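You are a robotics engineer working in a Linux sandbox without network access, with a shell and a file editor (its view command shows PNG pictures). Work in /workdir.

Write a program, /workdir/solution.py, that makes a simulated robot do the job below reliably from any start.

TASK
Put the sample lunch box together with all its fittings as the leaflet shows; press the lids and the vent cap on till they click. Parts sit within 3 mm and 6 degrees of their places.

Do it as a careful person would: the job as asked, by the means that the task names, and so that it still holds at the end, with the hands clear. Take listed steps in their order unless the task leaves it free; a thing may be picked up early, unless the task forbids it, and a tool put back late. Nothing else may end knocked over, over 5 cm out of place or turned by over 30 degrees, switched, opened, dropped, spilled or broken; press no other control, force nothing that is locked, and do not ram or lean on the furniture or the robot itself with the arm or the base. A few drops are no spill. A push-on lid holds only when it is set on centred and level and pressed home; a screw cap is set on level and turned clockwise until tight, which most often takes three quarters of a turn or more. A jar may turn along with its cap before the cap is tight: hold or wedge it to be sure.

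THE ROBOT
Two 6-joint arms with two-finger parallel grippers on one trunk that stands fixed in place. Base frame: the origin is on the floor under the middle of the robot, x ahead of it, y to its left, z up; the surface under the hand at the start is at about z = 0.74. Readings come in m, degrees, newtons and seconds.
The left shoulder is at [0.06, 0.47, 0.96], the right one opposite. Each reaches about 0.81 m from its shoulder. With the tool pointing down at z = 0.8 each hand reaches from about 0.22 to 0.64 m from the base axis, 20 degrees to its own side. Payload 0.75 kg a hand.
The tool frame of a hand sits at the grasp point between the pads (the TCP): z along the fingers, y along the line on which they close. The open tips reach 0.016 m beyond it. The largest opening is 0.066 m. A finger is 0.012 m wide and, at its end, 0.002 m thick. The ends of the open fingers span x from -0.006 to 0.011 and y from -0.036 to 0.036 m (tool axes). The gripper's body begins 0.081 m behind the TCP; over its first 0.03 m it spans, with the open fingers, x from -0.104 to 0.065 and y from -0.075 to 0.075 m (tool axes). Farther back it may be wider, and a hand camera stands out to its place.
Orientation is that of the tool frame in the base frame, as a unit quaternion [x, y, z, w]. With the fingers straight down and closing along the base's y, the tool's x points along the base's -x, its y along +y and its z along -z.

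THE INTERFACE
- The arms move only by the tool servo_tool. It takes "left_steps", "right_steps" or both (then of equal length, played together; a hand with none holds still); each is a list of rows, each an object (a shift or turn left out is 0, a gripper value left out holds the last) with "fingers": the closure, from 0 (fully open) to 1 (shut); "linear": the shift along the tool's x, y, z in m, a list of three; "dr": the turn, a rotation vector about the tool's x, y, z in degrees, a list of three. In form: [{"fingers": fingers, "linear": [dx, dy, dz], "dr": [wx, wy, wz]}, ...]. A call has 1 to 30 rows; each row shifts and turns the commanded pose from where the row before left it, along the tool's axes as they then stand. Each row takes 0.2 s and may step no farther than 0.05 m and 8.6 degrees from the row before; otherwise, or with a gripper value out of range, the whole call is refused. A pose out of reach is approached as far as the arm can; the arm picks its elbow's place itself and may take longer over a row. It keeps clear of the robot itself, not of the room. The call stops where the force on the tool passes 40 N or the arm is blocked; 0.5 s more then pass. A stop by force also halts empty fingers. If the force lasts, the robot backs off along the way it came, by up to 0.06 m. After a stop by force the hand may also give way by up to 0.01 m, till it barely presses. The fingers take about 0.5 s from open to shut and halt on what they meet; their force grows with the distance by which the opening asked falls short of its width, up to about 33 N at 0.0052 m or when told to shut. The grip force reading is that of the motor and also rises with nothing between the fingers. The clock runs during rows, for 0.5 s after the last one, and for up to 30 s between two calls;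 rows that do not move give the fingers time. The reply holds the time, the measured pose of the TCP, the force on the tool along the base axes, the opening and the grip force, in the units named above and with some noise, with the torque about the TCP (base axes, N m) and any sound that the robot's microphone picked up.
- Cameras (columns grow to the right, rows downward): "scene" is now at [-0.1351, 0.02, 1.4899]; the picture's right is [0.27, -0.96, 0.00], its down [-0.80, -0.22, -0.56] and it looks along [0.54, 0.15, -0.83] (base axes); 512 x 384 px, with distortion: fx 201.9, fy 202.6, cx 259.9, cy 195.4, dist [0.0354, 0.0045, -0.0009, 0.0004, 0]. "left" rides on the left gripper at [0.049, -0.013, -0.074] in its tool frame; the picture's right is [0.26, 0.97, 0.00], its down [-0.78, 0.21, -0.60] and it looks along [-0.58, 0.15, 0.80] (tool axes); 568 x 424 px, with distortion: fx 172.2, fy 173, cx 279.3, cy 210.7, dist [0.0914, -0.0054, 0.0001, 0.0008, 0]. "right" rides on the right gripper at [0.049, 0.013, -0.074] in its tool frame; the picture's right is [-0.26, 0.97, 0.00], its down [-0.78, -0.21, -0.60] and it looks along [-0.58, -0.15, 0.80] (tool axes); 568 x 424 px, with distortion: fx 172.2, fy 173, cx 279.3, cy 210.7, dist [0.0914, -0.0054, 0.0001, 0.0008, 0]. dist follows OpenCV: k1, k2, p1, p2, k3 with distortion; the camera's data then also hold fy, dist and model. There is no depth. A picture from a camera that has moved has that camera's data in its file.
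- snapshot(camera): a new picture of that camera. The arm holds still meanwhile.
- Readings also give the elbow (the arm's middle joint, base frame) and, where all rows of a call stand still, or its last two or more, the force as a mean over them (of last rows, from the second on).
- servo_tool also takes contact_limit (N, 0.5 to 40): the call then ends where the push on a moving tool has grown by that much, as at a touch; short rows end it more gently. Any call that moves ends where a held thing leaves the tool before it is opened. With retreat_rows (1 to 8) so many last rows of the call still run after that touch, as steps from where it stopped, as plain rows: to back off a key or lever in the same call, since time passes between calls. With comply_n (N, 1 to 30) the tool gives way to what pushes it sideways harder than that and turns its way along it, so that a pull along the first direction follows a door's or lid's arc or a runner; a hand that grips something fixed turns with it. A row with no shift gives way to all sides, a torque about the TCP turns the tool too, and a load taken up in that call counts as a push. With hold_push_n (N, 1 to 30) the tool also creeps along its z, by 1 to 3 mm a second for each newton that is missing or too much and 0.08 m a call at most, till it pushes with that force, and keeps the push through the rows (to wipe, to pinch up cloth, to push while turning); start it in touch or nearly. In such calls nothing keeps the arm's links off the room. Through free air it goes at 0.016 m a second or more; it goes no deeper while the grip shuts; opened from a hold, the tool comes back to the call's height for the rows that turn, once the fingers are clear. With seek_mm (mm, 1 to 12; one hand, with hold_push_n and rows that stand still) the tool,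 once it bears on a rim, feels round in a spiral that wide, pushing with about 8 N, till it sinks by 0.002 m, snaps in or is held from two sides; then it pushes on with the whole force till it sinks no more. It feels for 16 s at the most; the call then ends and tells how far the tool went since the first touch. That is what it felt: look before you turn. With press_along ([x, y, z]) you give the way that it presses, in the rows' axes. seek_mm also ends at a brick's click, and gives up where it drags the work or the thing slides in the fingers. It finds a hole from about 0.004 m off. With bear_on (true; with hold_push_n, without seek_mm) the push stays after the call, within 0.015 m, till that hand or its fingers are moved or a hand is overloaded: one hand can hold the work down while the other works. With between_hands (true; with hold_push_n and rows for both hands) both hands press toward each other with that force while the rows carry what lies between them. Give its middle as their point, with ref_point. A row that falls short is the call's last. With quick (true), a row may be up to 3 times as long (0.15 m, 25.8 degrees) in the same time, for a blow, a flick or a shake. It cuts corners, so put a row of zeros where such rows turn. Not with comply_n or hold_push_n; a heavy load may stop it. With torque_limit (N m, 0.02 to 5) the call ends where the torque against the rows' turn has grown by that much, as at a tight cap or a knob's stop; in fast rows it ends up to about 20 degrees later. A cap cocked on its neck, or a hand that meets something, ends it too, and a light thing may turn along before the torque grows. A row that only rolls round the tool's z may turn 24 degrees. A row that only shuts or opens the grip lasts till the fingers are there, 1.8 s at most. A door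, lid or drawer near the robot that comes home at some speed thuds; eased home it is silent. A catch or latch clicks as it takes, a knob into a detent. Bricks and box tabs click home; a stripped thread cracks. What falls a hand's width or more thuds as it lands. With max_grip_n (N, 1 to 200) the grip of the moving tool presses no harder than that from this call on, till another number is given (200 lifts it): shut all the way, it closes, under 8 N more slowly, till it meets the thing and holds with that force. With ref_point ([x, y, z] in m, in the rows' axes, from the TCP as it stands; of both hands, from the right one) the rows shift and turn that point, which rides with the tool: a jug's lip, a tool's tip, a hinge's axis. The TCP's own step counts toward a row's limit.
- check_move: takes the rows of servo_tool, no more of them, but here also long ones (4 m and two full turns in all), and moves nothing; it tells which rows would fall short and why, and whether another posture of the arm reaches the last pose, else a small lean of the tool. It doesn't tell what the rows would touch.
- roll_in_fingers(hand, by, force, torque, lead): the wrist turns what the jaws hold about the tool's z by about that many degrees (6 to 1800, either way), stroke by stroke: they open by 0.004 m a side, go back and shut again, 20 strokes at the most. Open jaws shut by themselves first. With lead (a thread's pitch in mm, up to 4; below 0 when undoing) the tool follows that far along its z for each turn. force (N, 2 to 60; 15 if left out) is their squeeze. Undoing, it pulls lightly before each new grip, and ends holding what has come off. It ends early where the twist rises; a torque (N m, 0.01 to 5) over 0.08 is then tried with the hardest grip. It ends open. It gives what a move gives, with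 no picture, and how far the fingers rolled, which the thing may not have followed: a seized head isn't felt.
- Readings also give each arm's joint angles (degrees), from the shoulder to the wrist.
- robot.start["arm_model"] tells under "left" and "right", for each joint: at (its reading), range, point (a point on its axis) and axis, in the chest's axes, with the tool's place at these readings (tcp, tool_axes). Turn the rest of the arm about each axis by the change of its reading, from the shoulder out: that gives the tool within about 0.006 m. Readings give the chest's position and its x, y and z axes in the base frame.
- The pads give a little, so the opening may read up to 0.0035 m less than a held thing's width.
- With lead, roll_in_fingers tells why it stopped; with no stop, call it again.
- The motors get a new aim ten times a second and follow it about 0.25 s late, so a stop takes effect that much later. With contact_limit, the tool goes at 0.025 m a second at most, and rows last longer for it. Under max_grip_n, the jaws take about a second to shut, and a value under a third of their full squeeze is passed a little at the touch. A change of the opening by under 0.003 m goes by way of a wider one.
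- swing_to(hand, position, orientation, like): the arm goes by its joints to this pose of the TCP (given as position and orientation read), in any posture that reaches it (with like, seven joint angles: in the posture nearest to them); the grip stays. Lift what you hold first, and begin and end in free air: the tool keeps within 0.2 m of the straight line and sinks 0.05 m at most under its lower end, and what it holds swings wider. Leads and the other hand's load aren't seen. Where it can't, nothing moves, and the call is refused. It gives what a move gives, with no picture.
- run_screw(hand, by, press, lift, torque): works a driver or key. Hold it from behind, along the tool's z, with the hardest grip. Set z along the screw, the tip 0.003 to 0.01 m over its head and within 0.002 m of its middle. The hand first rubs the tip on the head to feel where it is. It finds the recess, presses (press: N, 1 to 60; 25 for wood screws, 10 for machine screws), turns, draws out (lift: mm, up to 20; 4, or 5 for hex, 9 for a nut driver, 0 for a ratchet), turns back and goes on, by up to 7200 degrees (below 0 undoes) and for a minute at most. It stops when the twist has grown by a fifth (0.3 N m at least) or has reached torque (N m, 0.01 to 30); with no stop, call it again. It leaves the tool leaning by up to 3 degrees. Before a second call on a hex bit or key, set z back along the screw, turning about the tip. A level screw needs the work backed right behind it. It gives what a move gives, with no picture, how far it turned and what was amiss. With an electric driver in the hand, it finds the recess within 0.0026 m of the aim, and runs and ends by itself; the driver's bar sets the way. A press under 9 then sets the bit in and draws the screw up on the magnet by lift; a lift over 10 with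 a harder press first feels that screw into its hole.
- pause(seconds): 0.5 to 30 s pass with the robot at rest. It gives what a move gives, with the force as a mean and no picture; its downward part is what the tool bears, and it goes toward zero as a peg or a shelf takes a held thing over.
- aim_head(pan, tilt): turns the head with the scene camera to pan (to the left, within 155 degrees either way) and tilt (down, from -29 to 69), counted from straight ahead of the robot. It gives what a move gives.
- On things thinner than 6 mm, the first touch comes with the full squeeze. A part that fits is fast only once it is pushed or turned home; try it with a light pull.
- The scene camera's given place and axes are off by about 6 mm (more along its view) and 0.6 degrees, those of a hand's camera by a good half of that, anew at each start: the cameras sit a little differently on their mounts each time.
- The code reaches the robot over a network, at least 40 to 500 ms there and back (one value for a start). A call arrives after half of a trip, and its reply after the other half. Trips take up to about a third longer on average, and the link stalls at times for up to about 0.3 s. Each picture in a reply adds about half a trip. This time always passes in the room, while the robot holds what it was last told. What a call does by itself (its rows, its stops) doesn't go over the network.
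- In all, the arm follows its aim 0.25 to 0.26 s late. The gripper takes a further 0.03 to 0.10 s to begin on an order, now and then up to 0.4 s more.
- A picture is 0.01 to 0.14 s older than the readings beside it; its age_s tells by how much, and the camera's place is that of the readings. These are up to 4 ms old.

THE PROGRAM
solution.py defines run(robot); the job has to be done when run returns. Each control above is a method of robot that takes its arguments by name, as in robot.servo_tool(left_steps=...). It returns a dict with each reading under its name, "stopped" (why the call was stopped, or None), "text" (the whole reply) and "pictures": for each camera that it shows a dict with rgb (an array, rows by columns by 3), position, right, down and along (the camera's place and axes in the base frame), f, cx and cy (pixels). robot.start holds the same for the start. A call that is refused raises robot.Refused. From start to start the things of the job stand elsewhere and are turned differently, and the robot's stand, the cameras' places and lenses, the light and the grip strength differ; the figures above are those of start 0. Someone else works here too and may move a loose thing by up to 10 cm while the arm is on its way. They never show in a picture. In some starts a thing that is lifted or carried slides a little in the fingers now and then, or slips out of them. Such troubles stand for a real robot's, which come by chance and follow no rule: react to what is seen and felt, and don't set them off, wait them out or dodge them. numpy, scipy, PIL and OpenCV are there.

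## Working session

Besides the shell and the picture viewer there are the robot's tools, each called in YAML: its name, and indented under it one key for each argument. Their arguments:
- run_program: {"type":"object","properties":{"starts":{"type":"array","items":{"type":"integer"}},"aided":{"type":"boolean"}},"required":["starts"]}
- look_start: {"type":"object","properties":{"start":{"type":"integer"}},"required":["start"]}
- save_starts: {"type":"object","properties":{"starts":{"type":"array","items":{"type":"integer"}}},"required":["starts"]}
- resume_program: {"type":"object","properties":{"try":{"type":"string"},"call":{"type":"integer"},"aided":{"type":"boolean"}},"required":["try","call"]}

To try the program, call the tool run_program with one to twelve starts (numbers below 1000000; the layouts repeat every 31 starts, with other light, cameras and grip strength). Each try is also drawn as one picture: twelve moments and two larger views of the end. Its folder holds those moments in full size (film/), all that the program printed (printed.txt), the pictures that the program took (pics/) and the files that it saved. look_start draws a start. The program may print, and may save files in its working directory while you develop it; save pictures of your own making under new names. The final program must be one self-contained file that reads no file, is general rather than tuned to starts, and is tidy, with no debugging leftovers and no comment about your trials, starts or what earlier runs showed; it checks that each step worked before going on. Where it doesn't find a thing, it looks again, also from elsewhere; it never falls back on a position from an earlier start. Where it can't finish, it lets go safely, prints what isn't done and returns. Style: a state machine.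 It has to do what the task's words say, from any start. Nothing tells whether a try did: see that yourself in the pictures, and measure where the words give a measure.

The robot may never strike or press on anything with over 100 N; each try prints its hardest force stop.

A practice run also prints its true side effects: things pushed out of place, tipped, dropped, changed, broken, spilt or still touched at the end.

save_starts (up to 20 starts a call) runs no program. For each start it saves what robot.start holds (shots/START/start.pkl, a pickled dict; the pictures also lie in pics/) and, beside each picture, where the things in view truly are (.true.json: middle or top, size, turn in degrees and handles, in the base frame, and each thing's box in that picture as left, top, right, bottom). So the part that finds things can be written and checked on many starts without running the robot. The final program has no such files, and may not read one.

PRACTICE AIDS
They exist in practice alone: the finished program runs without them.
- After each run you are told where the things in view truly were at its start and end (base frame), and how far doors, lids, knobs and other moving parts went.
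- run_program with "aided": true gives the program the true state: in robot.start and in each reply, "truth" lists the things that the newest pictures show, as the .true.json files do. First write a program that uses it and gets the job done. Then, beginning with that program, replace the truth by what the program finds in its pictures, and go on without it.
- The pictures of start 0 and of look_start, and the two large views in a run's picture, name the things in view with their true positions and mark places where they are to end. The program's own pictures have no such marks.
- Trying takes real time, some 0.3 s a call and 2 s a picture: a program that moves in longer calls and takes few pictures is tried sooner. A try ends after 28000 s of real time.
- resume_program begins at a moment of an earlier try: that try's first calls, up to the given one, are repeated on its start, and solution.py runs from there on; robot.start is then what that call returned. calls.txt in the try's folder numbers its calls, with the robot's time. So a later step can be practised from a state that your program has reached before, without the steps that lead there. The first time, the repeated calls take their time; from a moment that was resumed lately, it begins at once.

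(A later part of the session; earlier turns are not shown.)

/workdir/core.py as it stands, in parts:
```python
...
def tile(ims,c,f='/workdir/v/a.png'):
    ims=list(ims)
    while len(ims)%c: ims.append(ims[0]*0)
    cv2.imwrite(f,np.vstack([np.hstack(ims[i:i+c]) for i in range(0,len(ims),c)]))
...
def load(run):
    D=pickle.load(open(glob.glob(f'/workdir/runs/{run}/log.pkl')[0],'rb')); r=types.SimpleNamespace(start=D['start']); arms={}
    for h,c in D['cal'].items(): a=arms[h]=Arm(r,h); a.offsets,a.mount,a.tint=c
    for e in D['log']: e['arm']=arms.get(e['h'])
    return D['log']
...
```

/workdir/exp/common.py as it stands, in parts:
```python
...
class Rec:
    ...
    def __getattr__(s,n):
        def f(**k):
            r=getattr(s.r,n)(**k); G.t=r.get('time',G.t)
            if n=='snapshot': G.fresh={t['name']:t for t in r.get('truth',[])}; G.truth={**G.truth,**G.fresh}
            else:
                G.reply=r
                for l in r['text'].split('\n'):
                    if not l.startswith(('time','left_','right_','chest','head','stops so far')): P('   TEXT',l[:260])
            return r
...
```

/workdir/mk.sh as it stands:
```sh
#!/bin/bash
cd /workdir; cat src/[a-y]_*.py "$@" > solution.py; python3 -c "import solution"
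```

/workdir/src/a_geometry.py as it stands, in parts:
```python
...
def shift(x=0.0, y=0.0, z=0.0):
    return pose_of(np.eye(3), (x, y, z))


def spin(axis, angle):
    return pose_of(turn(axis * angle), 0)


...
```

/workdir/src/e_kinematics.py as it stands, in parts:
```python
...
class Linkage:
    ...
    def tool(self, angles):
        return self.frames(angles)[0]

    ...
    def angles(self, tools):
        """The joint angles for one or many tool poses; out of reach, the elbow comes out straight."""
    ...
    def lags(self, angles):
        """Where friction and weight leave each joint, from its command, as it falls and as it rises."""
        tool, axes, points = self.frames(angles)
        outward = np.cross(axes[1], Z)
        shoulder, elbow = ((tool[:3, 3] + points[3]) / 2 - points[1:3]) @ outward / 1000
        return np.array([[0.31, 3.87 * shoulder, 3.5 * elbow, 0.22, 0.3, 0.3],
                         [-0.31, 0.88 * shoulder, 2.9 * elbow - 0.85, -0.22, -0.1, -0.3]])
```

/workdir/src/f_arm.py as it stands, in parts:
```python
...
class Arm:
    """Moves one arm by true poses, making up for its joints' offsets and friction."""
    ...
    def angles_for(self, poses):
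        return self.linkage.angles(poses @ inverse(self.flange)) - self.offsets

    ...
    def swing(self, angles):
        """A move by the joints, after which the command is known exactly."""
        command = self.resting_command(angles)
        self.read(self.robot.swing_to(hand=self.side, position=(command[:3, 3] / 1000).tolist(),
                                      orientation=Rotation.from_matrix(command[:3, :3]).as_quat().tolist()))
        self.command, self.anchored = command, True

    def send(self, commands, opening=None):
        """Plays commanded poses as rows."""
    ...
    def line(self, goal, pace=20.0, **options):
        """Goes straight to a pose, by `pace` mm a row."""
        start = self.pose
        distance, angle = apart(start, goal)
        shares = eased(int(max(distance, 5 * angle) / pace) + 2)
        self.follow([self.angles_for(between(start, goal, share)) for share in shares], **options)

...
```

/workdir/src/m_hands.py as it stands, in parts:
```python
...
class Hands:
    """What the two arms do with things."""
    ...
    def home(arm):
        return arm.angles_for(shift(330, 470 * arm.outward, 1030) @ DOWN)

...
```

run_program:
  starts: [23,26,3,6]
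  aided: true

```text
start 23: the program ran to its end; ended at 704 s after 326 calls; force stops 0; side effects: none; picture: runs/013_start23/film.png
truly, at the start (base frame, m): sample lunch box middle [0.417, 0.014, 0.771], turned -88.0 degrees; grooved divider middle [0.388, 0.222, 0.762], turned 114.0 degrees; short divider middle [0.35, 0.205, 0.762], turned -66.0 degrees; orange sauce pot middle [0.311, -0.142, 0.754], turned 19.0 degrees; purple sauce pot middle [0.555, -0.23, 0.754], turned 73.0 degrees; cutlery rest middle [0.507, 0.218, 0.744], turned 87.0 degrees; thick spoon middle [0.267, -0.005, 0.746], turned 127.0 degrees; thick fork middle [0.481, -0.195, 0.746], turned -82.0 degrees; orange pot lid middle [0.378, -0.175, 0.746], turned -147.0 degrees; purple pot lid middle [0.59, -0.149, 0.746], turned 157.0 degrees; lunch box lid middle [0.573, -0.004, 0.757], turned -94.0 degrees; vent cap middle [0.236, -0.168, 0.748], turned -5.0 degrees; divider holder middle [0.371, 0.214, 0.748], turned -66.0 degrees; two numeral middle [0.335, -0.317, 0.78], turned -90.0 degrees; yuan sign middle [0.415, -0.317, 0.78], turned -90.0 degrees; seven numeral middle [0.335, -0.373, 0.78], turned -90.0 degrees
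truly, at the end (base frame, m): sample lunch box middle [0.404, 0.012, 0.771], turned -86.0 degrees; grooved divider middle [0.388, 0.223, 0.762], turned 114.0 degrees; orange sauce pot middle [0.379, -0.04, 0.758], turned 53.0 degrees; cutlery rest middle [0.404, 0.013, 0.783], turned 94.0 degrees; thick spoon middle [0.389, 0.009, 0.789], turned -86.0 degrees; thick fork middle [0.42, 0.011, 0.789], turned -87.0 degrees; orange pot lid middle [0.379, -0.04, 0.771], turned -175.0 degrees; purple pot lid middle [0.437, -0.036, 0.77], turned 176.0 degrees; lunch box lid middle [0.404, 0.012, 0.813], turned -86.0 degrees; vent cap middle [0.379, -0.024, 0.814], turned 35.0 degrees; divider holder middle [0.37, 0.215, 0.748], turned -66.0 degrees; yellow pane middle [0.482, 0.555, 0.811], turned -90.0 degrees; yuan sign middle [0.415, -0.317, 0.78], turned -90.0 degrees; two numeral middle [0.335, -0.317, 0.78], turned -90.0 degrees; yellow pane middle [0.523, 0.555, 0.811], turned -90.0 degrees; lantern roof middle [0.355, 0.61, 0.775], turned -90.0 degrees

start 26: the program ran to its end; ended at 636 s after 306 calls; force stops 0; side effects: none; picture: runs/013_start26/film.png
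truly, at the start (base frame, m): sample lunch box middle [0.415, 0.01, 0.771], turned -91.0 degrees; grooved divider middle [0.424, 0.23, 0.757], turned 72.0 degrees; short divider middle [0.273, 0.214, 0.762], turned -98.0 degrees; orange sauce pot middle [0.347, -0.216, 0.754], turned -137.0 degrees; purple sauce pot middle [0.505, -0.202, 0.754], turned 18.0 degrees; cutlery rest middle [0.564, 0.245, 0.744], turned 33.0 degrees; thick spoon middle [0.523, 0.138, 0.746], turned -4.0 degrees; thick fork middle [0.303, 0.001, 0.746], turned -91.0 degrees; orange pot lid middle [0.383, -0.132, 0.746], turned 105.0 degrees; purple pot lid middle [0.504, -0.142, 0.746], turned 177.0 degrees; lunch box lid middle [0.57, 0.01, 0.757], turned -90.0 degrees; vent cap middle [0.288, -0.172, 0.748], turned -7.0 degrees; divider holder middle [0.294, 0.21, 0.748], turned -98.0 degrees; two numeral middle [0.335, -0.317, 0.78], turned -90.0 degrees; yuan sign middle [0.415, -0.317, 0.78], turned -90.0 degrees; seven numeral middle [0.335, -0.373, 0.78], turned -90.0 degrees
truly, at the end (base frame, m): sample lunch box middle [0.408, 0.008, 0.771], turned -88.0 degrees; grooved divider middle [0.424, 0.23, 0.757], turned 72.0 degrees; short divider middle [0.273, 0.214, 0.762], turned -98.0 degrees; orange sauce pot middle [0.381, -0.045, 0.758], turned 37.0 degrees; purple sauce pot middle [0.427, -0.034, 0.763], turned 142.0 degrees; cutlery rest middle [0.564, 0.245, 0.744], turned 33.0 degrees; thick spoon middle [0.585, 0.152, 0.746], turned -4.0 degrees; thick fork middle [0.554, 0.257, 0.75], turned 31.0 degrees; orange pot lid middle [0.37, -0.024, 0.765], turned -173.0 degrees; purple pot lid middle [0.427, -0.034, 0.775], turned -164.0 degrees; lunch box lid middle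 [0.569, 0.011, 0.757], turned -89.0 degrees; vent cap middle [0.51, 0.056, 0.758], turned -30.0 degrees; lunch box leaflet middle [0.777, 0.003, 0.873], turned -89.0 degrees; seven numeral middle [0.335, -0.373, 0.78], turned -90.0 degrees; divider holder middle [0.294, 0.21, 0.748], turned -98.0 degrees; nine numeral middle [0.415, -0.373, 0.78], turned -90.0 degrees

start 3: the program ran to its end; ended at 588 s after 333 calls; force stops 0; side effects: none; picture: runs/013_start3/film.png
truly, at the start (base frame, m): sample lunch box middle [0.43, 0.06, 0.771], turned -90.0 degrees; grooved divider middle [0.388, 0.222, 0.744], turned 171.0 degrees; short divider middle [0.256, 0.275, 0.762], turned -89.0 degrees; orange sauce pot middle [0.349, -0.088, 0.754], turned -151.0 degrees; purple sauce pot middle [0.425, -0.086, 0.754], turned 115.0 degrees; cutlery rest middle [0.565, 0.29, 0.744], turned 95.0 degrees; thick spoon middle [0.406, -0.171, 0.746], turned -13.0 degrees; thick fork middle [0.304, 0.073, 0.746], turned -109.0 degrees; orange pot lid middle [0.268, -0.192, 0.746], turned 141.0 degrees; purple pot lid middle [0.542, -0.082, 0.746], turned -23.0 degrees; lunch box lid middle [0.57, 0.06, 0.757], turned -90.0 degrees; vent cap middle [0.572, -0.149, 0.748], turned -131.0 degrees; divider holder middle [0.278, 0.275, 0.748], turned -89.0 degrees; two numeral middle [0.335, -0.267, 0.78], turned -90.0 degrees; yuan sign middle [0.415, -0.267, 0.78], turned -90.0 degrees; seven numeral middle [0.335, -0.323, 0.78], turned -90.0 degrees
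truly, at the end (base frame, m): sample lunch box middle [0.415, 0.061, 0.771], turned -94.0 degrees; grooved divider middle [0.388, 0.222, 0.744], turned 171.0 degrees; purple sauce pot middle [0.442, 0.009, 0.758], turned 165.0 degrees; cutlery rest middle [0.415, 0.062, 0.786], turned -94.0 degrees; thick spoon middle [0.4, 0.062, 0.791], turned -93.0 degrees; thick fork middle [0.428, 0.061, 0.793], turned -94.0 degrees; orange pot lid middle [0.373, 0.008, 0.755], turned -134.0 degrees; lunch box lid middle [0.415, 0.061, 0.813], turned -94.0 degrees; vent cap middle [0.338, -0.057, 0.748], turned 71.0 degrees; two numeral middle [0.335, -0.267, 0.78], turned -90.0 degrees; yuan sign middle [0.415, -0.267, 0.78], turned -90.0 degrees; four numeral middle [0.495, -0.267, 0.78], turned -90.0 degrees; numeral holder middle [0.415, -0.295, 0.748], turned -90.0 degrees; seven numeral middle [0.335, -0.323, 0.78], turned -90.0 degrees; yellow pane middle [0.482, 0.605, 0.811], turned -90.0 degrees; nine numeral middle [0.415, -0.323, 0.78], turned -90.0 degrees

start 6: the program ran to its end; ended at 490 s after 266 calls; force stops 0; side effects: none; picture: runs/013_start6/film.png
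truly, at the start (base frame, m): sample lunch box middle [0.418, 0.033, 0.771], turned -88.0 degrees; grooved divider middle [0.222, 0.18, 0.744], turned -83.0 degrees; short divider middle [0.288, 0.25, 0.762], turned -90.0 degrees; orange sauce pot middle [0.336, -0.143, 0.754], turned -75.0 degrees; purple sauce pot middle [0.501, -0.17, 0.754], turned 141.0 degrees; cutlery rest middle [0.526, 0.29, 0.744], turned 122.0 degrees; thick spoon middle [0.273, 0.06, 0.746], turned -90.0 degrees; thick fork middle [0.315, -0.03, 0.746], turned -86.0 degrees; orange pot lid middle [0.536, -0.072, 0.746], turned 2.0 degrees; purple pot lid middle [0.249, -0.062, 0.746], turned 6.0 degrees; lunch box lid middle [0.567, 0.083, 0.757], turned -90.0 degrees; vent cap middle [0.277, -0.144, 0.748], turned 74.0 degrees; two numeral middle [0.335, -0.267, 0.78], turned -90.0 degrees; yuan sign middle [0.415, -0.267, 0.78], turned -90.0 degrees; seven numeral middle [0.335, -0.323, 0.78], turned -90.0 degrees; nine numeral middle [0.415, -0.323, 0.78], turned -90.0 degrees
truly, at the end (base frame, m): sample lunch box middle [0.417, 0.019, 0.771], turned -88.0 degrees; grooved divider middle [0.222, 0.18, 0.744], turned -83.0 degrees; cutlery rest middle [0.418, 0.011, 0.795], turned 91.0 degrees; thick spoon middle [0.273, 0.06, 0.746], turned -90.0 degrees; thick fork middle [0.403, 0.014, 0.801], turned 91.0 degrees; orange pot lid middle [0.389, -0.033, 0.77], turned -9.0 degrees; lunch box lid middle [0.567, 0.083, 0.757], turned -90.0 degrees; vent cap middle [0.398, 0.194, 0.75], turned -130.0 degrees; divider holder middle [0.304, 0.251, 0.748], turned -90.0 degrees; numeral rail middle [0.3, -0.51, 0.758], turned -90.0 degrees; seven numeral middle [0.335, -0.323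, 0.78], turned -90.0 degrees; price stand base middle [0.425, -0.51, 0.751], turned -90.0 degrees; nine numeral middle [0.415, -0.323, 0.78], turned -90.0 degrees; two numeral middle [0.335, -0.267, 0.78], turned -90.0 degrees; yuan sign middle [0.415, -0.267, 0.78], turned -90.0 degrees; one numeral middle [0.495, -0.323, 0.781], turned -90.0 degrees
```

```bash
cd /workdir && grep -v "^[0-9]* cal" runs/013_start23/out.txt | sed 's/  */ /g; s/\[ /[/g' | cut -c1-170 | head -150; grep cal runs/013_start23/out.txt | sed -n '6p;12p'
```

```text
8 TEXT right joints allow a turn about the tool's z of: [140.0, -200.0]
11 TEXT right joints allow a turn about the tool's z of: [140.0, -200.0]
14 TEXT right joints allow a turn about the tool's z of: [150.0, -190.0]
18 TEXT right joints allow a turn about the tool's z of: [170.0, -170.0]
24 TEXT right joints allow a turn about the tool's z of: [240.0, -100.0]
29 TEXT right joints allow a turn about the tool's z of: [310.0, -30.0]
37 TEXT right joints allow a turn about the tool's z of: [180.0, -170.0]
42 TEXT right joints allow a turn about the tool's z of: [110.0, -230.0]
47 TEXT right joints allow a turn about the tool's z of: [40.0, -300.0]
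54 TEXT right joints allow a turn about the tool's z of: [170.0, -170.0]
57 TEXT left joints allow a turn about the tool's z of: [200.0, -140.0]
60 TEXT left joints allow a turn about the tool's z of: [190.0, -150.0]
63 TEXT left joints allow a turn about the tool's z of: [190.0, -150.0]
67 TEXT left joints allow a turn about the tool's z of: [180.0, -170.0]
72 TEXT left joints allow a turn about the tool's z of: [250.0, -100.0]
76 TEXT left joints allow a turn about the tool's z of: [300.0, -40.0]
84 TEXT left joints allow a turn about the tool's z of: [170.0, -170.0]
90 TEXT left joints allow a turn about the tool's z of: [100.0, -240.0]
94 TEXT left joints allow a turn about the tool's z of: [40.0, -300.0]
102 TEXT left joints allow a turn about the tool's z of: [180.0, -160.0]
108 TEXT left joints allow a turn about the tool's z of: [270.0, -80.0]
112 TEXT left joints allow a turn about the tool's z of: [310.0, -30.0]
120 TEXT left joints allow a turn about the tool's z of: [110.0, -230.0]
121 TEXT left joints allow a turn about the tool's z of: [110.0, -240.0]
129 TEXT left joints allow a turn about the tool's z of: [320.0, -30.0]
131 TEXT left joints allow a turn about the tool's z of: [330.0, -10.0]
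138 TEXT left joints allow a turn about the tool's z of: [220.0, -130.0]
138 PART short divider left 0.01 14 14 tilt 0.00
143 TEXT left joints allow a turn about the tool's z of: [150.0, -200.0]
143 fit#23 short divider ok 0.79 54 d [0.9 0.7 0. 0. 0. -0. ] err [0.9 0.7 0.4] tilt 0
146 TEXT left joints allow a turn about the tool's z of: [150.0, -200.0]
146 line dz -51 miss [-2.4 2.3 -1.7] w 34.0
146 fit#24 short divider ok 0.60 60 d [-0.3 -0.3 -0.1 0. -0. -0.2] err [0.6 0.4 0.3] tilt 0
148 TEXT left joints allow a turn about the tool's z of: [150.0, -200.0]
148 line dz 2 miss [0.7 0.2 0.1] w 14.0
150 TEXT left joints allow a turn about the tool's z of: [150.0, -200.0]
150 line dz -18 miss [-1.7 1.6 -0.7] w 14.0
152 TEXT left joints allow a turn about the tool's z of: [150.0, -200.0]
152 grip 0.00 -> 2.80 32.90
154 TEXT left joints allow a turn about the tool's z of: [150.0, -200.0]
154 line dz 70 miss [-0.7 0.8 -1.6] w 2.8
161 TEXT left joints allow a turn about the tool's z of: [310.0, -30.0]
161 fit#25 short divider ok 0.77 57 d [-0.4 0.7 -0.1 0.7 1.3 0.3] err [-2.6 -0.9 -1.2] tilt 0
161 fit#25 box ok 0.85 271 d [0. -0.1 0.2 0. 0. -0. ] err [-2.6 -1.7 0.8] tilt 0
164 TEXT left joints allow a turn about the tool's z of: [310.0, -30.0]
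164 line dz -25 miss [0.9 -0.3 -1.7] w 2.8
164 fit#26 short divider ok 0.78 58 d [-0.1 -0.1 0.4 0.1 0.1 -0.1] err [-2.2 -1.7 -1. ] tilt 2
164 fit#26 box ok 0.80 247 d [0.2 -0.2 -0.2 -0. 0. 0.1] err [-2.3 -1.9 0.4] tilt 0
167 TEXT left joints allow a turn about the tool's z of: [310.0, -30.0]
167 line dz 0 miss [-0.4 -0.4 -2.2] w 2.8
169 TEXT left joints allow a turn about the tool's z of: [310.0, -30.0]
169 line dz 2 miss [0.8 0.3 -0.8] w 2.8
171 TEXT left joints allow a turn about the tool's z of: [310.0, -30.0]
171 line dz 1 miss [0.5 -1.4 -0.6] w 2.8
172 TEXT left joints allow a turn about the tool's z of: [310.0, -30.0]
172 line dz 1 miss [0.4 -1.1 0.2] w 2.8
174 TEXT left joints allow a turn about the tool's z of: [310.0, -30.0]
174 line dz -13 miss [0.1 -0.4 2.9] w 2.8
177 TEXT left joints allow a turn about the tool's z of: [310.0, -30.0]
177 line dz -16 miss [-0.3 -0. 2.1] w 2.8
179 TEXT left joints allow a turn about the tool's z of: [310.0, -30.0]
179 line dz -15 miss [-0.5 0.2 -1.8] w 2.8
181 TEXT left joints allow a turn about the tool's z of: [310.0, -30.0]
181 line dz -11 miss [-1.2 1. -1.4] w 2.8
183 TEXT left joints allow a turn about the tool's z of: [310.0, -30.0]
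183 line dz -13 miss [0.1 -0.4 2.9] w 2.8
185 TEXT left joints allow a turn about the tool's z of: [310.0, -30.0]
185 grip 14.00 -> 13.90 0.00
187 TEXT left joints allow a turn about the tool's z of: [310.0, -30.0]
187 line dz 70 miss [0.1 -0.4 0.5] w 13.9
189 TEXT left joints allow a turn about the tool's z of: [310.0, -30.0]
189 grip 66.00 -> 65.70 0.20
189 fit#27 box ok 0.77 305 d [-0.5 -0. -0. 0.1 0.1 0.4] err [-2.9 -0.9 0.6] tilt 0
189 fit#27 short divider ok 0.91 45 d [-1.6 -0.3 0. 0. -0. 0.4] err [-4.1 -0.2 -0.5] tilt 0
189 RESULT short divider (array([-42. , 0.2, 21. ]), np.float64(179.0), 0, array([4., 39.]))
189 PART orange pot right 8.62 46 43 tilt 10.00
196 TEXT left joints allow a turn about the tool's z of: [170.0, -170.0]
200 TEXT right joints allow a turn about the tool's z of: [140.0, -200.0]
200 fit#28 orange pot ok 0.78 78 d [-2.7 -0.7 -0.2 -0. -0.1 -0.8] err [-2.7 -0.7 0.6] tilt 0
203 TEXT right joints allow a turn about the tool's z of: [140.0, -200.0]
203 line dz -52 miss [-0.1 0.5 0.3] w 65.9
203 fit#29 orange pot ok 0.77 98 d [0.1 0.3 0.6 0. -0. 0. ] err [-2.6 -0.5 1.2] tilt 0
205 TEXT right joints allow a turn about the tool's z of: [140.0, -200.0]
205 line dz 0 miss [0.2 -0.1 -0.2] w 46.1
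208 TEXT right joints allow a turn about the tool's z of: [140.0, -200.0]
208 line dz -17 miss [-1.3 -0.9 -2.5] w 46.1
210 TEXT right joints allow a turn about the tool's z of: [140.0, -200.0]
210 grip 0.00 -> 34.90 32.80
212 TEXT right joints allow a turn about the tool's z of: [140.0, -200.0]
212 line dz 70 miss [0.6 -0. -1.5] w 34.9
216 TEXT right joints allow a turn about the tool's z of: [150.0, -190.0]
216 fit#30 orange pot ok 0.66 71 d [0.2 0.1 0.4 0.8 -1.1 -0. ] err [-2.2 0.1 0.8] tilt 0
216 fit#30 box ok 0.72 352 d [0.5 0.4 0.2 -0. -0.1 0.1] err [-2.5 -0.6 0.8] tilt 0
220 TEXT right joints allow a turn about the tool's z of: [150.0, -190.0]
220 line dz -57 miss [-0.3 0.2 -1. ] w 34.0
220 fit#31 orange pot ok 0.61 67 d [0.3 0.2 -0.4 0.6 -0.9 -0. ] err [-1.7 0.8 0.4] tilt 2
220 fit#31 box ok 0.59 311 d [0.1 0.2 0.1 -0.1 -0. -0. ] err [-2.3 -0.4 0.7] tilt 0
223 TEXT right joints allow a turn about the tool's z of: [150.0, -190.0]
223 line dz -13 miss [1.4 1.5 3.7] w 34.0
224 TEXT right joints allow a turn about the tool's z of: [150.0, -190.0]
224 grip 43.00 -> 43.00 0.10
227 TEXT right joints allow a turn about the tool's z of: [150.0, -190.0]
227 line dz 70 miss [-0.4 0.3 -4.1] w 43.0
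228 TEXT right joints allow a turn about the tool's z of: [150.0, -190.0]
228 grip 66.00 -> 65.90 0.00
228 fit#32 box ok 0.79 345 d [-0.6 -0.5 0.2 -0.2 -0.1 -0. ] err [-1.9 -0.9 0.8] tilt 0
228 fit#32 orange pot ok 0.61 80 d [1.1 0.7 0. -0. 0. 0. ] err [-1.9 -0.3 0.1] tilt 0
228 RESULT orange pot (array([51.1, -27.8, 18. ]), np.float64(138.0), 0, array([4., 32.]))
228 PART purple pot right 3.26 46 46 tilt 20.00
236 TEXT right joints allow a turn about the tool's z of: [50.0, -290.0]
236 fit#33 purple pot ok 0.93 73 d [-4.1 -0.9 0.1 -0.1 0.1 0.1] err [-4.1 -0.9 0.9] tilt 0
239 TEXT right joints allow a turn about the tool's z of: [60.0, -290.0]
239 line dz -51 miss [0.7 1. -1.3] w 65.9
239 fit#34 purple pot ok 0.93 84 d [0.8 -0. 1. -0. 0. 0. ] err [-3.3 -0.9 1.8] tilt 0
242 TEXT right joints allow a turn about the tool's z of: [60.0, -290.0]
242 line dz 2 miss [1.3 1.1 -0.7] w 46.1
243 TEXT right joints allow a turn about the tool's z of: [60.0, -290.0]
243 line dz 1 miss [0.1 -1.6 -1.3] w 46.1
245 TEXT right joints allow a turn about the tool's z of: [60.0, -290.0]
245 line dz 1 miss [-1.5 1.4 -1.2] w 46.1
247 TEXT right joints allow a turn about the tool's z of: [60.0, -290.0]
247 line dz 1 miss [0. 0.4 0.2] w 46.1
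249 TEXT right joints allow a turn about the tool's z of: [60.0, -290.0]
249 line dz -16 miss [-2.5 -0.4 -0.9] w 46.1
251 TEXT right joints allow a turn about the tool's z of: [60.0, -290.0]
251 grip 0.00 -> 34.90 32.90
253 TEXT right joints allow a turn about the tool's z of: [50.0, -290.0]
253 line dz 70 miss [-0.1 -0. 0.4] w 34.9
260 TEXT right joints allow a turn about the tool's z of: [180.0, -160.0]
266 TEXT right joints allow a turn about the tool's z of: [260.0, -80.0]
266 fit#35 purple pot ok 0.91 56 d [-0.6 0.2 0.4 0.2 0.1 -0. ] err [-2.8 -0.9 2. ] tilt 1
266 fit#35 box ok 0.74 195 d [0.1 0.4 0.6 -0. 0.1 -0.2] err [-1.8 -0.6 1.2] tilt 0
269 TEXT right joints allow a turn about the tool's z of: [260.0, -80.0]
269 line dz -59 miss [-1.1 -0.3 -0.5] w 34.3
269 fit#36 purple pot ok 0.74 56 d [-0. -0. -0.1 0. 0. 0. ] err [-3. -1.5 1.6] tilt 0
269 fit#36 box ok 0.61 317 d [0.3 -0.2 0.6 -0.1 0.1 0.2] err [-1.6 -0.8 1.2] tilt 0
272 TEXT right joints allow a turn about the tool's z of: [260.0, -80.0]
272 line dz -0 miss [-1.7 0.6 -0.8] w 34.3
274 TEXT right joints allow a turn about the tool's z of: [260.0, -80.0]
274 line dz 1 miss [-0.1 1.3 2.8] w 34.3
276 TEXT right joints allow a turn about the tool's z of: [260.0, -80.0]
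276 line dz -3 miss [0.6 1.9 1. ] w 34.3
277 TEXT right joints allow a turn about the tool's z of: [260.0, -80.0]
277 line dz -1 miss [-0.9 -0.1 0.6] w 34.3
280 TEXT right joints allow a turn about the tool's z of: [260.0, -80.0]
280 line dz -14 miss [1. 0.7 3.8] w 34.3
281 TEXT right joints allow a turn about the tool's z of: [260.0, -80.0]
281 grip 46.00 -> 46.30 0.10
283 TEXT right joints allow a turn about the tool's z of: [260.0, -80.0]
283 line dz 70 miss [-1.1 0.2 -2.1] w 46.3
47 cal right True True 0.83 [ 0.1 -0.1  0.2  1.6  1.  -2. ] [ 0.1  0.6 -0.4] [-8.1  2.5  0. ]
94 cal left True True 0.83 [-1.2  0.2 -0.2  2.  -0.2 -1.5] [ 0.7 -0.6 -0.1] [-2.6 -1.6  0. ]
```

```bash
cd /workdir && sed -i "s/'time','left_','right_'/'time','left','right'/" exp/common.py && cat > lg.sh <<'E'
#!/bin/bash
grep -v "joints allow" runs/$1/out.txt | sed 's/  */ /g; s/\[ /[/g; s/ \]/]/g; s/array//g; s/np.float64//g'
E
chmod +x lg.sh; for s in 23 3 26 6; do echo == $s; ./lg.sh 013_start$s | grep "RESULT\|TROUBLE\|push\|TEXT\|FAIL\|Error" | cut -c1-120; done
```

```text
== 23
189 RESULT short divider (([-42. , 0.2, 21.]), (179.0), 0, ([4., 39.]))
228 RESULT orange pot (([51.1, -27.8, 18.]), (138.0), 0, ([4., 32.]))
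285 RESULT purple pot (([50.6, 28.4, 18.]), (49.0), 0, ([4., 32.]))
332 TEXT right hand out of reach, approached as far as the arm can: row 6 (row 6: joint 6 at its end (1 is at the should
332 TROUBLE the right arm was halted
337 fit#41 orange pot lid FAIL 0.33 66 d [-3.8 2.6 0.1 -0. -0. -0.] err [-1. 0.7 17.2] tilt 0
337 RESULT orange pot lid (([51.5, -28.9, 31.]), (-88.0), 0, ([25., 37.]))
380 push 12 [-0. 0.5 -0.] 0 (([48.1, 31.3, 36.]), (-102.0), 5, ([28., 45.]))
384 push 18 [-0.6 -0. -0.] 0 (([49.1, 30.3, 36.]), (-101.0), 5, ([28., 44.]))
388 push 24 [-1.3 -1.1 -2.8] 0 (([48.1, 30.3, 34.]), (-100.0), 5, ([25., 42.]))
393 push 30 [-1. -1.4 -0.7] 0 (([48.6, 29.5, 33.]), (-101.0), 6, ([24., 42.]))
396 TEXT heard: snap
397 push 35 [-0.9 -0.8 -1.5] 0 (([47.6, 29.5, 31.]), (-100.0), 6, ([23., 40.]))
403 RESULT purple pot lid (([51.1, 28.5, 30.]), (-99.0), 0, ([24., 36.]))
457 RESULT cutlery rest (([1.1, 0.9, 43.]), (-180.0), 0, ([39., 48.]))
516 RESULT spoon (([-0., -15., 49.]), (0.0), 0, ([43., 56.]))
564 RESULT fork (([1.2, 17. , 49.]), (-2.0), 0, ([43., 56.]))
592 fit#70 box FAIL 0.00 0 d [0. 0. 0. 0. 0. 0.] err [-2.5 -0.5 0.6] tilt 0
596 fit#71 box FAIL 0.06 18 d [-0.1 -0. -0. 0. 0. -0.1] err [-2.6 -0.5 0.6] tilt 0
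610 push 12 [-0.1 -0.2 -0.] 0 (([-0., 0., 74.]), (0.0), 0, ([56., 92.]))
614 push 18 [-0.5 0.6 0.3] 0 (([-0.1, -1. , 74.]), (0.0), 0, ([56., 92.]))
618 push 24 [-0.6 1.1 -0.4] 0 (([0., 0., 74.]), (0.0), 0, ([56., 92.]))
621 TEXT heard: snap
623 push 30 [-1.5 1.5 -1.2] 0 (([0., 0., 73.]), (0.0), 0, ([55., 90.]))
627 push 35 [-0.2 0.4 -0.2] 0 (([0., 0., 73.]), (0.0), 0, ([55., 90.]))
633 fit#77 box FAIL 0.00 0 d [0. 0. 0. 0. 0. 0.] err [-0.5 -3.5 0.6] tilt 0
633 RESULT box lid (([0., 0., 73.]), (0.0), 0, ([55., 90.]))
665 fit#80 box FAIL 0.00 0 d [0. 0. 0. 0. 0. 0.] err [0.5 -3.5 0.6] tilt 0
669 fit#81 box FAIL 0.00 0 d [0. 0. 0. 0. 0. 0.] err [0.5 -3.5 0.6] tilt 0
685 push 12 [0.4 0.9 1.8] 0 (([24.5, -22.8, 83.]), (121.0), 3, ([75., 92.]))
689 push 18 [-0.8 -0.7 -3.8] 0 (([25.4, -23.8, 79.]), (120.0), 2, ([71., 88.]))
693 push 24 [-1.3 -0.9 -2.] 0 (([25.3, -25.8, 77.]), (121.0), 2, ([69., 86.]))
697 push 30 [1.3 0.8 1.1] 0 (([26.3, -25.9, 78.]), (121.0), 2, ([70., 87.]))
700 TEXT right hand out of reach, approached as far as the arm can: row 4 (row 4: joint 2 at its end (1 is at the should
700 TROUBLE the right arm was halted
703 TEXT right hand out of reach, approached as far as the arm can: row 5 (row 5: joint 2 at its end (1 is at the should
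 a.line(shift(z=RISE)@a.pose); a.grip(66); v=a.look(); B.refit(v,B.box,ROUGHLY); B.refit(v,p,CLOSELY); P('RESULT',p.name
== 3
167 RESULT short divider (([-42., 0., 21.]), (-1.0), 0, ([4., 39.]))
201 fit#32 box FAIL 0.21 339 d [-0.3 -1.7 0.1 -0. -0.1 -3.3] err [13.4 0.6 0.7] tilt 0
214 fit#33 orange pot FAIL 0.20 73 d [3. -1.3 -0.1 0. 0. -0.] err [-18.3 1.7 -5.4] tilt 0
214 RESULT orange pot (([51. , -6.7, 23.]), (-48.0), 0, ([9., 37.]))
258 TEXT right hand out of reach, approached as far as the arm can: row 6 (row 6: joint 6 at its end (1 is at the should
258 TROUBLE the right arm was halted
263 fit#37 purple pot FAIL 0.21 72 d [1.5 0.6 -0. -0. 0. 0.] err [-1.2 3.8 17.1] tilt 0
263 RESULT purple pot (([51.2, 29.5, 18.]), (-99.0), 0, ([4., 32.]))
300 push 12 [-0.2 0.3 0.1] 0 (([45. , -26.4, 42.]), (80.0), 1, ([36., 49.]))
303 push 18 [-1.2 -0.1 -1.1] 0 (([45.1, -27.4, 42.]), (80.0), 6, ([33., 50.]))
306 push 24 [-6.3 -0.1 -3.4] 0 (([45.8, -34.4, 39.]), (78.0), 18, ([25., 53.]))
310 push 30 [0.2 0. 0.1] 0 (([45.8, -34.4, 39.]), (78.0), 20, ([24., 54.]))
313 push 35 [-0.2 0.4 -0.7] 0 (([45.8, -34.4, 38.]), (77.0), 22, ([23., 54.]))
318 fit#47 orange pot lid FAIL 0.15 65 d [-2.1 -0.1 -0.1 0. -0. 0.] err [10.1 2.6 7.8] tilt 143
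318 RESULT orange pot lid (([54.4, -39.5, 21.]), (-44.0), 143, ([0., 42.]))
348 push 12 [0.2 -0.4 -2.6] 0 (([55.6, 26. , 40.]), (122.0), 1, ([34., 46.]))
352 push 18 [0.1 -0.1 -1.8] 0 (([56.1, 24. , 39.]), (121.0), 6, ([30., 47.]))
355 push 24 [0.4 -0.2 -0.2] 0 (([56.1, 24. , 39.]), (121.0), 7, ([29., 48.]))
358 push 30 [-0.4 0.4 -1.9] 0 (([56.1, 24. , 37.]), (122.0), 3, ([30., 45.]))
361 push 35 [0.9 0.6 -0.1] 0 (([56.1, 24. , 37.]), (123.0), 4, ([30., 45.]))
366 fit#57 purple pot lid FAIL 0.03 87 d [0.7 -0.3 0. 0. -0. 0.] err [11.1 17.9 21.3] tilt 90
366 RESULT purple pot lid (([70.8, 6.5, 25.]), (47.0), 90, ([0., 49.]))
416 RESULT cutlery rest (([1., 0., 47.]), (-1.0), 2, ([39., 54.]))
459 RESULT spoon (([1.7, -19. , 46.]), (1.0), 21, ([34., 58.]))
498 RESULT fork (([-1.7, 12.9, 53.]), (0.0), 3, ([44., 62.]))
520 fit#77 box FAIL 0.00 32 d [0. 0. 0. 0. 0. 0.] err [1.1 1.5 0.6] tilt 0
532 push 12 [-0.9 0.2 0.2] 0 (([0., 0., 74.]), (0.0), 0, ([56., 92.]))
535 push 18 [0.4 0.4 -0.3] 0 (([0., 0., 74.]), (-1.0), 0, ([56., 92.]))
537 TEXT heard: snap
538 push 24 [-0.7 0.5 -1.3] 0 (([0., -0., 73.]), (0.0), 0, ([55., 90.]))
541 push 30 [-0. 0.2 0.2] 0 (([0., -0., 73.]), (0.0), 0, ([55., 90.]))
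545 push 35 [-0.3 0.9 -0.2] 0 (([0., -0., 73.]), (0.0), 0, ([55., 90.]))
549 fit#83 box FAIL 0.00 0 d [0. 0. 0. 0. 0. 0.] err [2.1 0.5 0.6] tilt 0
549 RESULT box lid (([0., -0., 73.]), (0.0), 0, ([55., 90.]))
580 fit#86 box FAIL 0.00 0 d [0. 0. 0. 0. 0. 0.] err [2.1 0.5 0.6] tilt 0
583 TEXT right hand out of reach, approached as far as the arm can: row 9 (row 9: joint 2, 6 at its end (1 is at the sho
583 TROUBLE the right arm was halted
588 fit#87 box FAIL 0.00 0 d [0. 0. 0. 0. 0. 0.] err [2.1 0.5 0.6] tilt 0
588 fit#87 vent cap FAIL 0.00 43 d [0. 0. 0. 0. 0. 0.] err [1.1 2.5 70.1] tilt 0
588 RESULT vent cap (([123.1, -68.6, 8.]), (165.0), 0, ([0., 16.]))
== 26
143 fit#23 short divider FAIL 0.38 53 d [2.4 -1.4 0. 0. 0. 0.1] err [2.4 -1.4 0.4] tilt 0
143 TROUBLE the short divider is not where it was
147 RESULT short divider (([-201.5, -145.5, 22.]), (-7.0), 0, ([5., 40.]))
225 TROUBLE the orange pot doesn't go into its place
230 RESULT orange pot (([50.9, -11.5, 23.]), (124.0), 0, ([9., 37.]))
274 fit#37 box FAIL 0.40 183 d [0.1 -0.3 0.2 0.2 -0.3 2.3] err [-12.3 0. 0.8] tilt 0
286 fit#38 box FAIL 0.41 176 d [0.1 -0.5 0.1 0.2 -0.3 2.1] err [-12.3 -0.1 0.7] tilt 0
298 fit#39 box FAIL 0.40 148 d [-0. -0.2 0. 0.2 -0.2 1.5] err [-11.4 0.1 0.6] tilt 0
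308 TROUBLE the purple pot doesn't go into its place
313 RESULT purple pot (([44.6, 15.5, 23.]), (-125.0), 0, ([9., 37.]))
343 fit#44 orange pot lid FAIL 0.32 66 d [0.3 -0.2 -0.7 0.4 0.8 -0.] err [-1. -2. 0.] tilt 1
357 push 12 [0.7 0.6 1.4] 0 (([41.9, -32.5, 39.]), (-105.0), 1, ([33., 45.]))
361 push 18 [0.3 -1.4 -1.4] 0 (([43.9, -31.6, 38.]), (-105.0), 2, ([31., 45.]))
366 push 24 [0.3 0.5 -1.5] 0 (([43.9, -31.6, 37.]), (-105.0), 8, ([28., 47.]))
370 push 30 [-0.6 -1.3 -1.2] 0 (([43.9, -32.6, 36.]), (-105.0), 10, ([26., 47.]))
374 push 35 [1.3 0.4 2.8] 0 (([44. , -30.6, 39.]), (-105.0), 11, ([28., 50.]))
380 fit#50 orange pot lid FAIL 0.33 51 d [0.7 -1.4 0.1 -0. -0. -0.] err [8.1 -15.1 10.2] tilt 71
380 RESULT orange pot lid (([30.7, -39.1, 25.]), (-86.0), 71, ([-5., 54.]))
410 fit#53 purple pot lid FAIL 0.42 58 d [-0.7 -0.3 -0.5 -0.1 0.1 -0.] err [-0.6 -2. -0.8] tilt 1
428 push 12 [-0.5 -0.3 -0.] 0 (([42.7, 19.5, 43.]), (-76.0), 1, ([37., 49.]))
432 push 18 [-0. -1.2 -0.8] 0 (([43.7, 19.5, 42.]), (-76.0), 2, ([35., 49.]))
435 TEXT heard: snap
436 push 24 [-3.8 -0.4 -6.5] 0 (([43.6, 15.5, 36.]), (-76.0), 2, ([30., 43.]))
440 push 30 [0.8 0.3 1.] 0 (([43.6, 15.5, 37.]), (-76.0), 1, ([31., 43.]))
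444 push 35 [1.5 0.6 -0.9] 0 (([42.6, 17.5, 37.]), (-76.0), 0, ([31., 43.]))
450 RESULT purple pot lid (([42.6, 17.5, 35.]), (-76.0), 0, ([29., 41.]))
480 TROUBLE the left arm finds no free way
486 fit#63 cutlery rest FAIL 0.23 349 d [-0.4 2.8 0. 0. -0. 0.1] err [-0.3 0.8 67.6] tilt 0
486 RESULT cutlery rest (([-231.4, 164.2, 4.]), (121.0), 0, ([0., 9.]))
490 fit#64 spoon FAIL 0.24 156 d [9.2 13.9 0.1 -0. 0. -4.1] err [-52.1 -0.2 0.7] tilt 0
490 TROUBLE the spoon is not where it was
494 fit#65 spoon FAIL 0.01 123 d [0. 0.1 0. 0. -0. 0.1] err [-61.3 -13.9 0.7] tilt 0
494 RESULT spoon (([-138.7, 182. , 6.]), (84.0), 0, ([0., 13.]))
547 fit#70 fork FAIL 0.26 140 d [-0.6 0.8 -0. -0. -0. -0.2] err [2.8 -2.3 66.2] tilt 0
547 RESULT fork (([-244.8, 154.6, 10.]), (119.0), 0, ([4., 17.]))
571 TROUBLE the left arm finds no free way
578 fit#73 box FAIL 0.00 0 d [0. 0. 0. 0. 0. 0.] err [-2. -4.7 0.6] tilt 0
578 fit#73 box lid FAIL 0.02 258 d [0.4 -0. 0. -0. -0. 0.3] err [-0. -4.3 69.6] tilt 0
578 RESULT box lid (([1.6, 161. , 17.]), (-1.0), 0, ([0., 35.]))
628 push 12 [-6.8 5.6 -27.7] 0 (([-36.2, 109.3, 59.]), (58.0), 5, ([49., 68.]))
630 TEXT left hand out of reach, approached as far as the arm can: row 5 (row 5: joint 2 at its end (1 is at the shoulde
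630 TROUBLE the left arm was halted
636 fit#79 vent cap FAIL 0.00 0 d [0. 0. 0. 0. 0. 0.] err [-0.3 -3.6 19.] tilt 0
636 RESULT vent cap (([-44.4, 103.6, 18.]), (58.0), 0, ([10., 26.]))
== 6
167 RESULT short divider (([-41. , 0.7, 21.]), (-180.0), 0, ([4., 39.]))
203 fit#31 orange pot FAIL 0.38 96 d [-0.1 0. 0. 0. 0.6 -0.] err [-2.4 -6. 0.6] tilt 1
212 RESULT orange pot (([50. , -28.8, 18.]), (-92.0), 0, ([4., 32.]))
244 RESULT purple pot (([49.5, 30.1, 18.]), (-110.0), 0, ([4., 32.]))
275 push 12 [-0.8 -0.7 -0.2] 0 (([50.5, -28.9, 31.]), (78.0), 2, ([24., 38.]))
277 TEXT heard: snap
278 push 18 [-0.4 -1.2 -1.3] 0 (([51.5, -29.9, 30.]), (78.0), 1, ([23., 36.]))
281 push 24 [-0.4 -0.6 -1.2] 0 (([51.5, -29.9, 30.]), (78.0), 1, ([23., 36.]))
285 push 30 [-1.6 -1.3 -4.5] 0 (([51. , -29.8, 30.]), (79.0), 0, ([24., 36.]))
288 push 35 [-0.5 0.2 -2.1] 0 (([51. , -29.8, 30.]), (79.0), 0, ([24., 36.]))
293 RESULT orange pot lid (([49.5, -29.6, 30.]), (79.0), 0, ([24., 36.]))
329 TEXT heard: snap
330 push 12 [-0.9 -1. -0.5] 0 (([50.6, 29.4, 30.]), (-101.0), 1, ([23., 36.]))
333 push 18 [-1. -1.4 -0.] 0 (([51.6, 28.3, 30.]), (-101.0), 1, ([24., 36.]))
336 push 24 [-0.6 -0.1 -0.3] 0 (([51.6, 28.3, 30.]), (-101.0), 1, ([24., 36.]))
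340 push 30 [-0.8 -0.8 0.6] 0 (([50.1, 29.3, 31.]), (-99.0), 1, ([24., 37.]))
344 push 35 [-0.8 -1.1 -4.3] 0 (([51.1, 29.2, 30.]), (-99.0), 1, ([23., 36.]))
348 RESULT purple pot lid (([52. , 28.2, 30.]), (-99.0), 0, ([24., 36.]))
403 TEXT left hand out of reach, approached as far as the arm can: row 5 (row 5: joint 2 at its end (1 is at the shoulde
403 TROUBLE the left arm was halted
407 RESULT cutlery rest (([8.1, 1.7, 55.]), (-180.0), 8, ([39., 72.]))
408 TROUBLE the left arm finds no free way
412 RESULT spoon (([-45.9, -139.5, 6.]), (-2.0), 0, ([0., 13.]))
458 RESULT fork (([4.5, -14.2, 61.]), (179.0), 8, ([45., 77.]))
484 fit#73 box FAIL 0.42 94 d [0. -0.3 0.3 0.2 -0. -0.4] err [-1.8 -7.5 0.9] tilt 0
486 TEXT left hand out of reach, approached as far as the arm can: row 1 (row 1: joint 2 at its end (1 is at the shoulde
486 TROUBLE the left arm was halted
490 TEXT left hand out of reach, approached as far as the arm can: row 5 (row 5: joint 5 at its end (1 is at the shoulde
 a.line(shift(z=RISE)@a.pose); a.grip(66); v=a.look(); B.refit(v,B.box,ROUGHLY); B.refit(v,p,CLOSELY); P('RESULT',p.name
```

```bash
cd /workdir && grep -h "out of reach" runs/013_*/out.txt | cut -c60-260; cat > exp/t5.py <<'E'
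def run(robot):
    robot=Rec(robot); a=Arm(robot,'right'); l=Arm(robot,'left'); l.swing(Hands.home(l)); D=[]
    q0=a.angles_for(shift(440,-60,900)@spin(Z,45)@spin(Y,165)); a.swing(q0); c=a.linkage.angles(a.command)
    def step(d,tag,n=1):
        nonlocal c
        rows=[a.linkage.tool(c+d*(i+1)/n) for i in range(n)]; c=c+d; a.send(rows); D.append((tag,c.copy(),a.angles.copy(),G.t))
    one=np.ones(6)
    for i in range(30): step(.06*one,'up')
    for i in range(10): step(0*one,'hold')
    for i in range(3): step(0*one,'holdlong',15)
    for i in range(45): step(-.06*one,'down')
    for i in range(15): step(.4*one*(1,-1,1,1,-1,1),'big',2)
    for i in range(15): step(-.4*one*(1,-1,1,1,-1,1),'big2',6)
    for j in (1,2):
        c=a.angles-a.linkage.lags(a.angles).mean(0)
        for i in range(20): step(-.1*np.eye(6)[j],'j%d'%j)
    pickle.dump(D,open('d.pkl','wb'))
E
./mk.sh exp/common.py exp/t5.py
```

```text
he arm can: row 6 (row 6: joint 6 at its end (1 is at the shoulder); short by 0.005 m and 1.0 degrees)
he arm can: row 4 (row 4: joint 2 at its end (1 is at the shoulder); short by 0.008 m and 1.0 degrees)
he arm can: row 5 (row 5: joint 2 at its end (1 is at the shoulder); short by 0.011 m and 0.0 degrees)
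e arm can: row 5 (row 5: joint 2 at its end (1 is at the shoulder); short by 0.004 m and 1.0 degrees)
he arm can: row 6 (row 6: joint 6 at its end (1 is at the shoulder); short by 0.007 m and 2.0 degrees)
he arm can: row 9 (row 9: joint 2, 6 at its end (1 is at the shoulder); short by 0.004 m and 2.0 degrees)
e arm can: row 5 (row 5: joint 2 at its end (1 is at the shoulder); short by 0.008 m and 1.0 degrees)
e arm can: row 1 (row 1: joint 2 at its end (1 is at the shoulder); short by 0.008 m and 0.0 degrees)
e arm can: row 5 (row 5: joint 5 at its end (1 is at the shoulder); short by 0.008 m and 0.0 degrees)
```

run_program:
  starts: [23,3]
  aided: true

```text
start 23: the program ran to its end; ended at 215 s after 160 calls; force stops 0; side effects: none; picture: runs/014_start23/film.png
truly, at the start (base frame, m): sample lunch box middle [0.417, 0.014, 0.771], turned -88.0 degrees; grooved divider middle [0.388, 0.222, 0.762], turned 114.0 degrees; short divider middle [0.35, 0.205, 0.762], turned -66.0 degrees; orange sauce pot middle [0.311, -0.142, 0.754], turned 19.0 degrees; purple sauce pot middle [0.555, -0.23, 0.754], turned 73.0 degrees; cutlery rest middle [0.507, 0.218, 0.744], turned 87.0 degrees; thick spoon middle [0.267, -0.005, 0.746], turned 127.0 degrees; thick fork middle [0.481, -0.195, 0.746], turned -82.0 degrees; orange pot lid middle [0.378, -0.175, 0.746], turned -147.0 degrees; purple pot lid middle [0.59, -0.149, 0.746], turned 157.0 degrees; lunch box lid middle [0.573, -0.004, 0.757], turned -94.0 degrees; vent cap middle [0.236, -0.168, 0.748], turned -5.0 degrees; divider holder middle [0.371, 0.214, 0.748], turned -66.0 degrees; two numeral middle [0.335, -0.317, 0.78], turned -90.0 degrees; yuan sign middle [0.415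, -0.317, 0.78], turned -90.0 degrees; seven numeral middle [0.335, -0.373, 0.78], turned -90.0 degrees
truly, at the end (base frame, m): sample lunch box middle [0.417, 0.014, 0.771], turned -88.0 degrees; grooved divider middle [0.388, 0.222, 0.762], turned 114.0 degrees; short divider middle [0.35, 0.205, 0.762], turned -66.0 degrees; orange sauce pot middle [0.311, -0.142, 0.754], turned 19.0 degrees; purple sauce pot middle [0.555, -0.23, 0.754], turned 73.0 degrees; cutlery rest middle [0.507, 0.218, 0.744], turned 87.0 degrees; thick spoon middle [0.267, -0.005, 0.746], turned 127.0 degrees; thick fork middle [0.481, -0.195, 0.746], turned -82.0 degrees; orange pot lid middle [0.378, -0.175, 0.746], turned -147.0 degrees; purple pot lid middle [0.59, -0.149, 0.746], turned 157.0 degrees; lunch box lid middle [0.573, -0.004, 0.757], turned -94.0 degrees; vent cap middle [0.236, -0.168, 0.748], turned -5.0 degrees; yellow pane middle [0.482, 0.555, 0.811], turned -90.0 degrees; yellow pane middle [0.523, 0.555, 0.811], turned -90.0 degrees; four numeral middle [0.495, -0.317, 0.78], turned -90.0 degrees; lantern roof middle [0.355, 0.61, 0.775], turned -90.0 degrees

start 3: the program ran to its end; ended at 164 s after 160 calls; force stops 0; side effects: none; picture: runs/014_start3/film.png
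truly, at the start (base frame, m): sample lunch box middle [0.43, 0.06, 0.771], turned -90.0 degrees; grooved divider middle [0.388, 0.222, 0.744], turned 171.0 degrees; short divider middle [0.256, 0.275, 0.762], turned -89.0 degrees; orange sauce pot middle [0.349, -0.088, 0.754], turned -151.0 degrees; purple sauce pot middle [0.425, -0.086, 0.754], turned 115.0 degrees; cutlery rest middle [0.565, 0.29, 0.744], turned 95.0 degrees; thick spoon middle [0.406, -0.171, 0.746], turned -13.0 degrees; thick fork middle [0.304, 0.073, 0.746], turned -109.0 degrees; orange pot lid middle [0.268, -0.192, 0.746], turned 141.0 degrees; purple pot lid middle [0.542, -0.082, 0.746], turned -23.0 degrees; lunch box lid middle [0.57, 0.06, 0.757], turned -90.0 degrees; vent cap middle [0.572, -0.149, 0.748], turned -131.0 degrees; divider holder middle [0.278, 0.275, 0.748], turned -89.0 degrees; two numeral middle [0.335, -0.267, 0.78], turned -90.0 degrees; yuan sign middle [0.415, -0.267, 0.78], turned -90.0 degrees; seven numeral middle [0.335, -0.323, 0.78], turned -90.0 degrees
truly, at the end (base frame, m): sample lunch box middle [0.43, 0.06, 0.771], turned -90.0 degrees; grooved divider middle [0.388, 0.222, 0.744], turned 171.0 degrees; short divider middle [0.256, 0.275, 0.762], turned -89.0 degrees; orange sauce pot middle [0.349, -0.088, 0.754], turned -151.0 degrees; purple sauce pot middle [0.425, -0.086, 0.754], turned 115.0 degrees; cutlery rest middle [0.565, 0.29, 0.744], turned 95.0 degrees; thick spoon middle [0.406, -0.171, 0.746], turned -13.0 degrees; thick fork middle [0.304, 0.073, 0.746], turned -109.0 degrees; orange pot lid middle [0.268, -0.192, 0.746], turned 141.0 degrees; purple pot lid middle [0.542, -0.082, 0.746], turned -23.0 degrees; lunch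 box lid middle [0.57, 0.06, 0.757], turned -90.0 degrees; vent cap middle [0.572, -0.149, 0.748], turned -131.0 degrees; four numeral middle [0.495, -0.267, 0.78], turned -90.0 degrees; yuan sign middle [0.415, -0.267, 0.78], turned -90.0 degrees; two numeral middle [0.335, -0.267, 0.78], turned -90.0 degrees; yellow pane middle [0.482, 0.605, 0.811], turned -90.0 degrees
```

```bash
cd /workdir && cat > t3.py <<'E'
from core import *
ims=[]
for j in range(6):
  for s in (23,3):
    D=pickle.load(open(f'runs/014_start{s}/d.pkl','rb')); c=np.array([d[1] for d in D]); q=np.array([d[2] for d in D])
    im=np.full((170,790,3),255,np.uint8); e=(q-c)[:,j]; m=(e.max()+e.min())/2; k=150/max(np.ptp(e),1)
    for g in np.arange(-3,4,.2):
        y=int(85-(g-m)*k); cv2.line(im,(0,y),(790,y),(225,225,225)); cv2.putText(im,'%.1f'%g,(0,y),0,.28,(0,0,0))
    for i in range(len(e)):
        moved=i and abs(q[i,j]-q[i-1,j])>.025
        cv2.circle(im,(i*5,int(85-(e[i]-m)*k)),2,(0,0,255) if moved else (255,0,0),-1)
    ims.append(im)
tile(ims,2)
E
python3 t3.py
```

```text
(no output)
```

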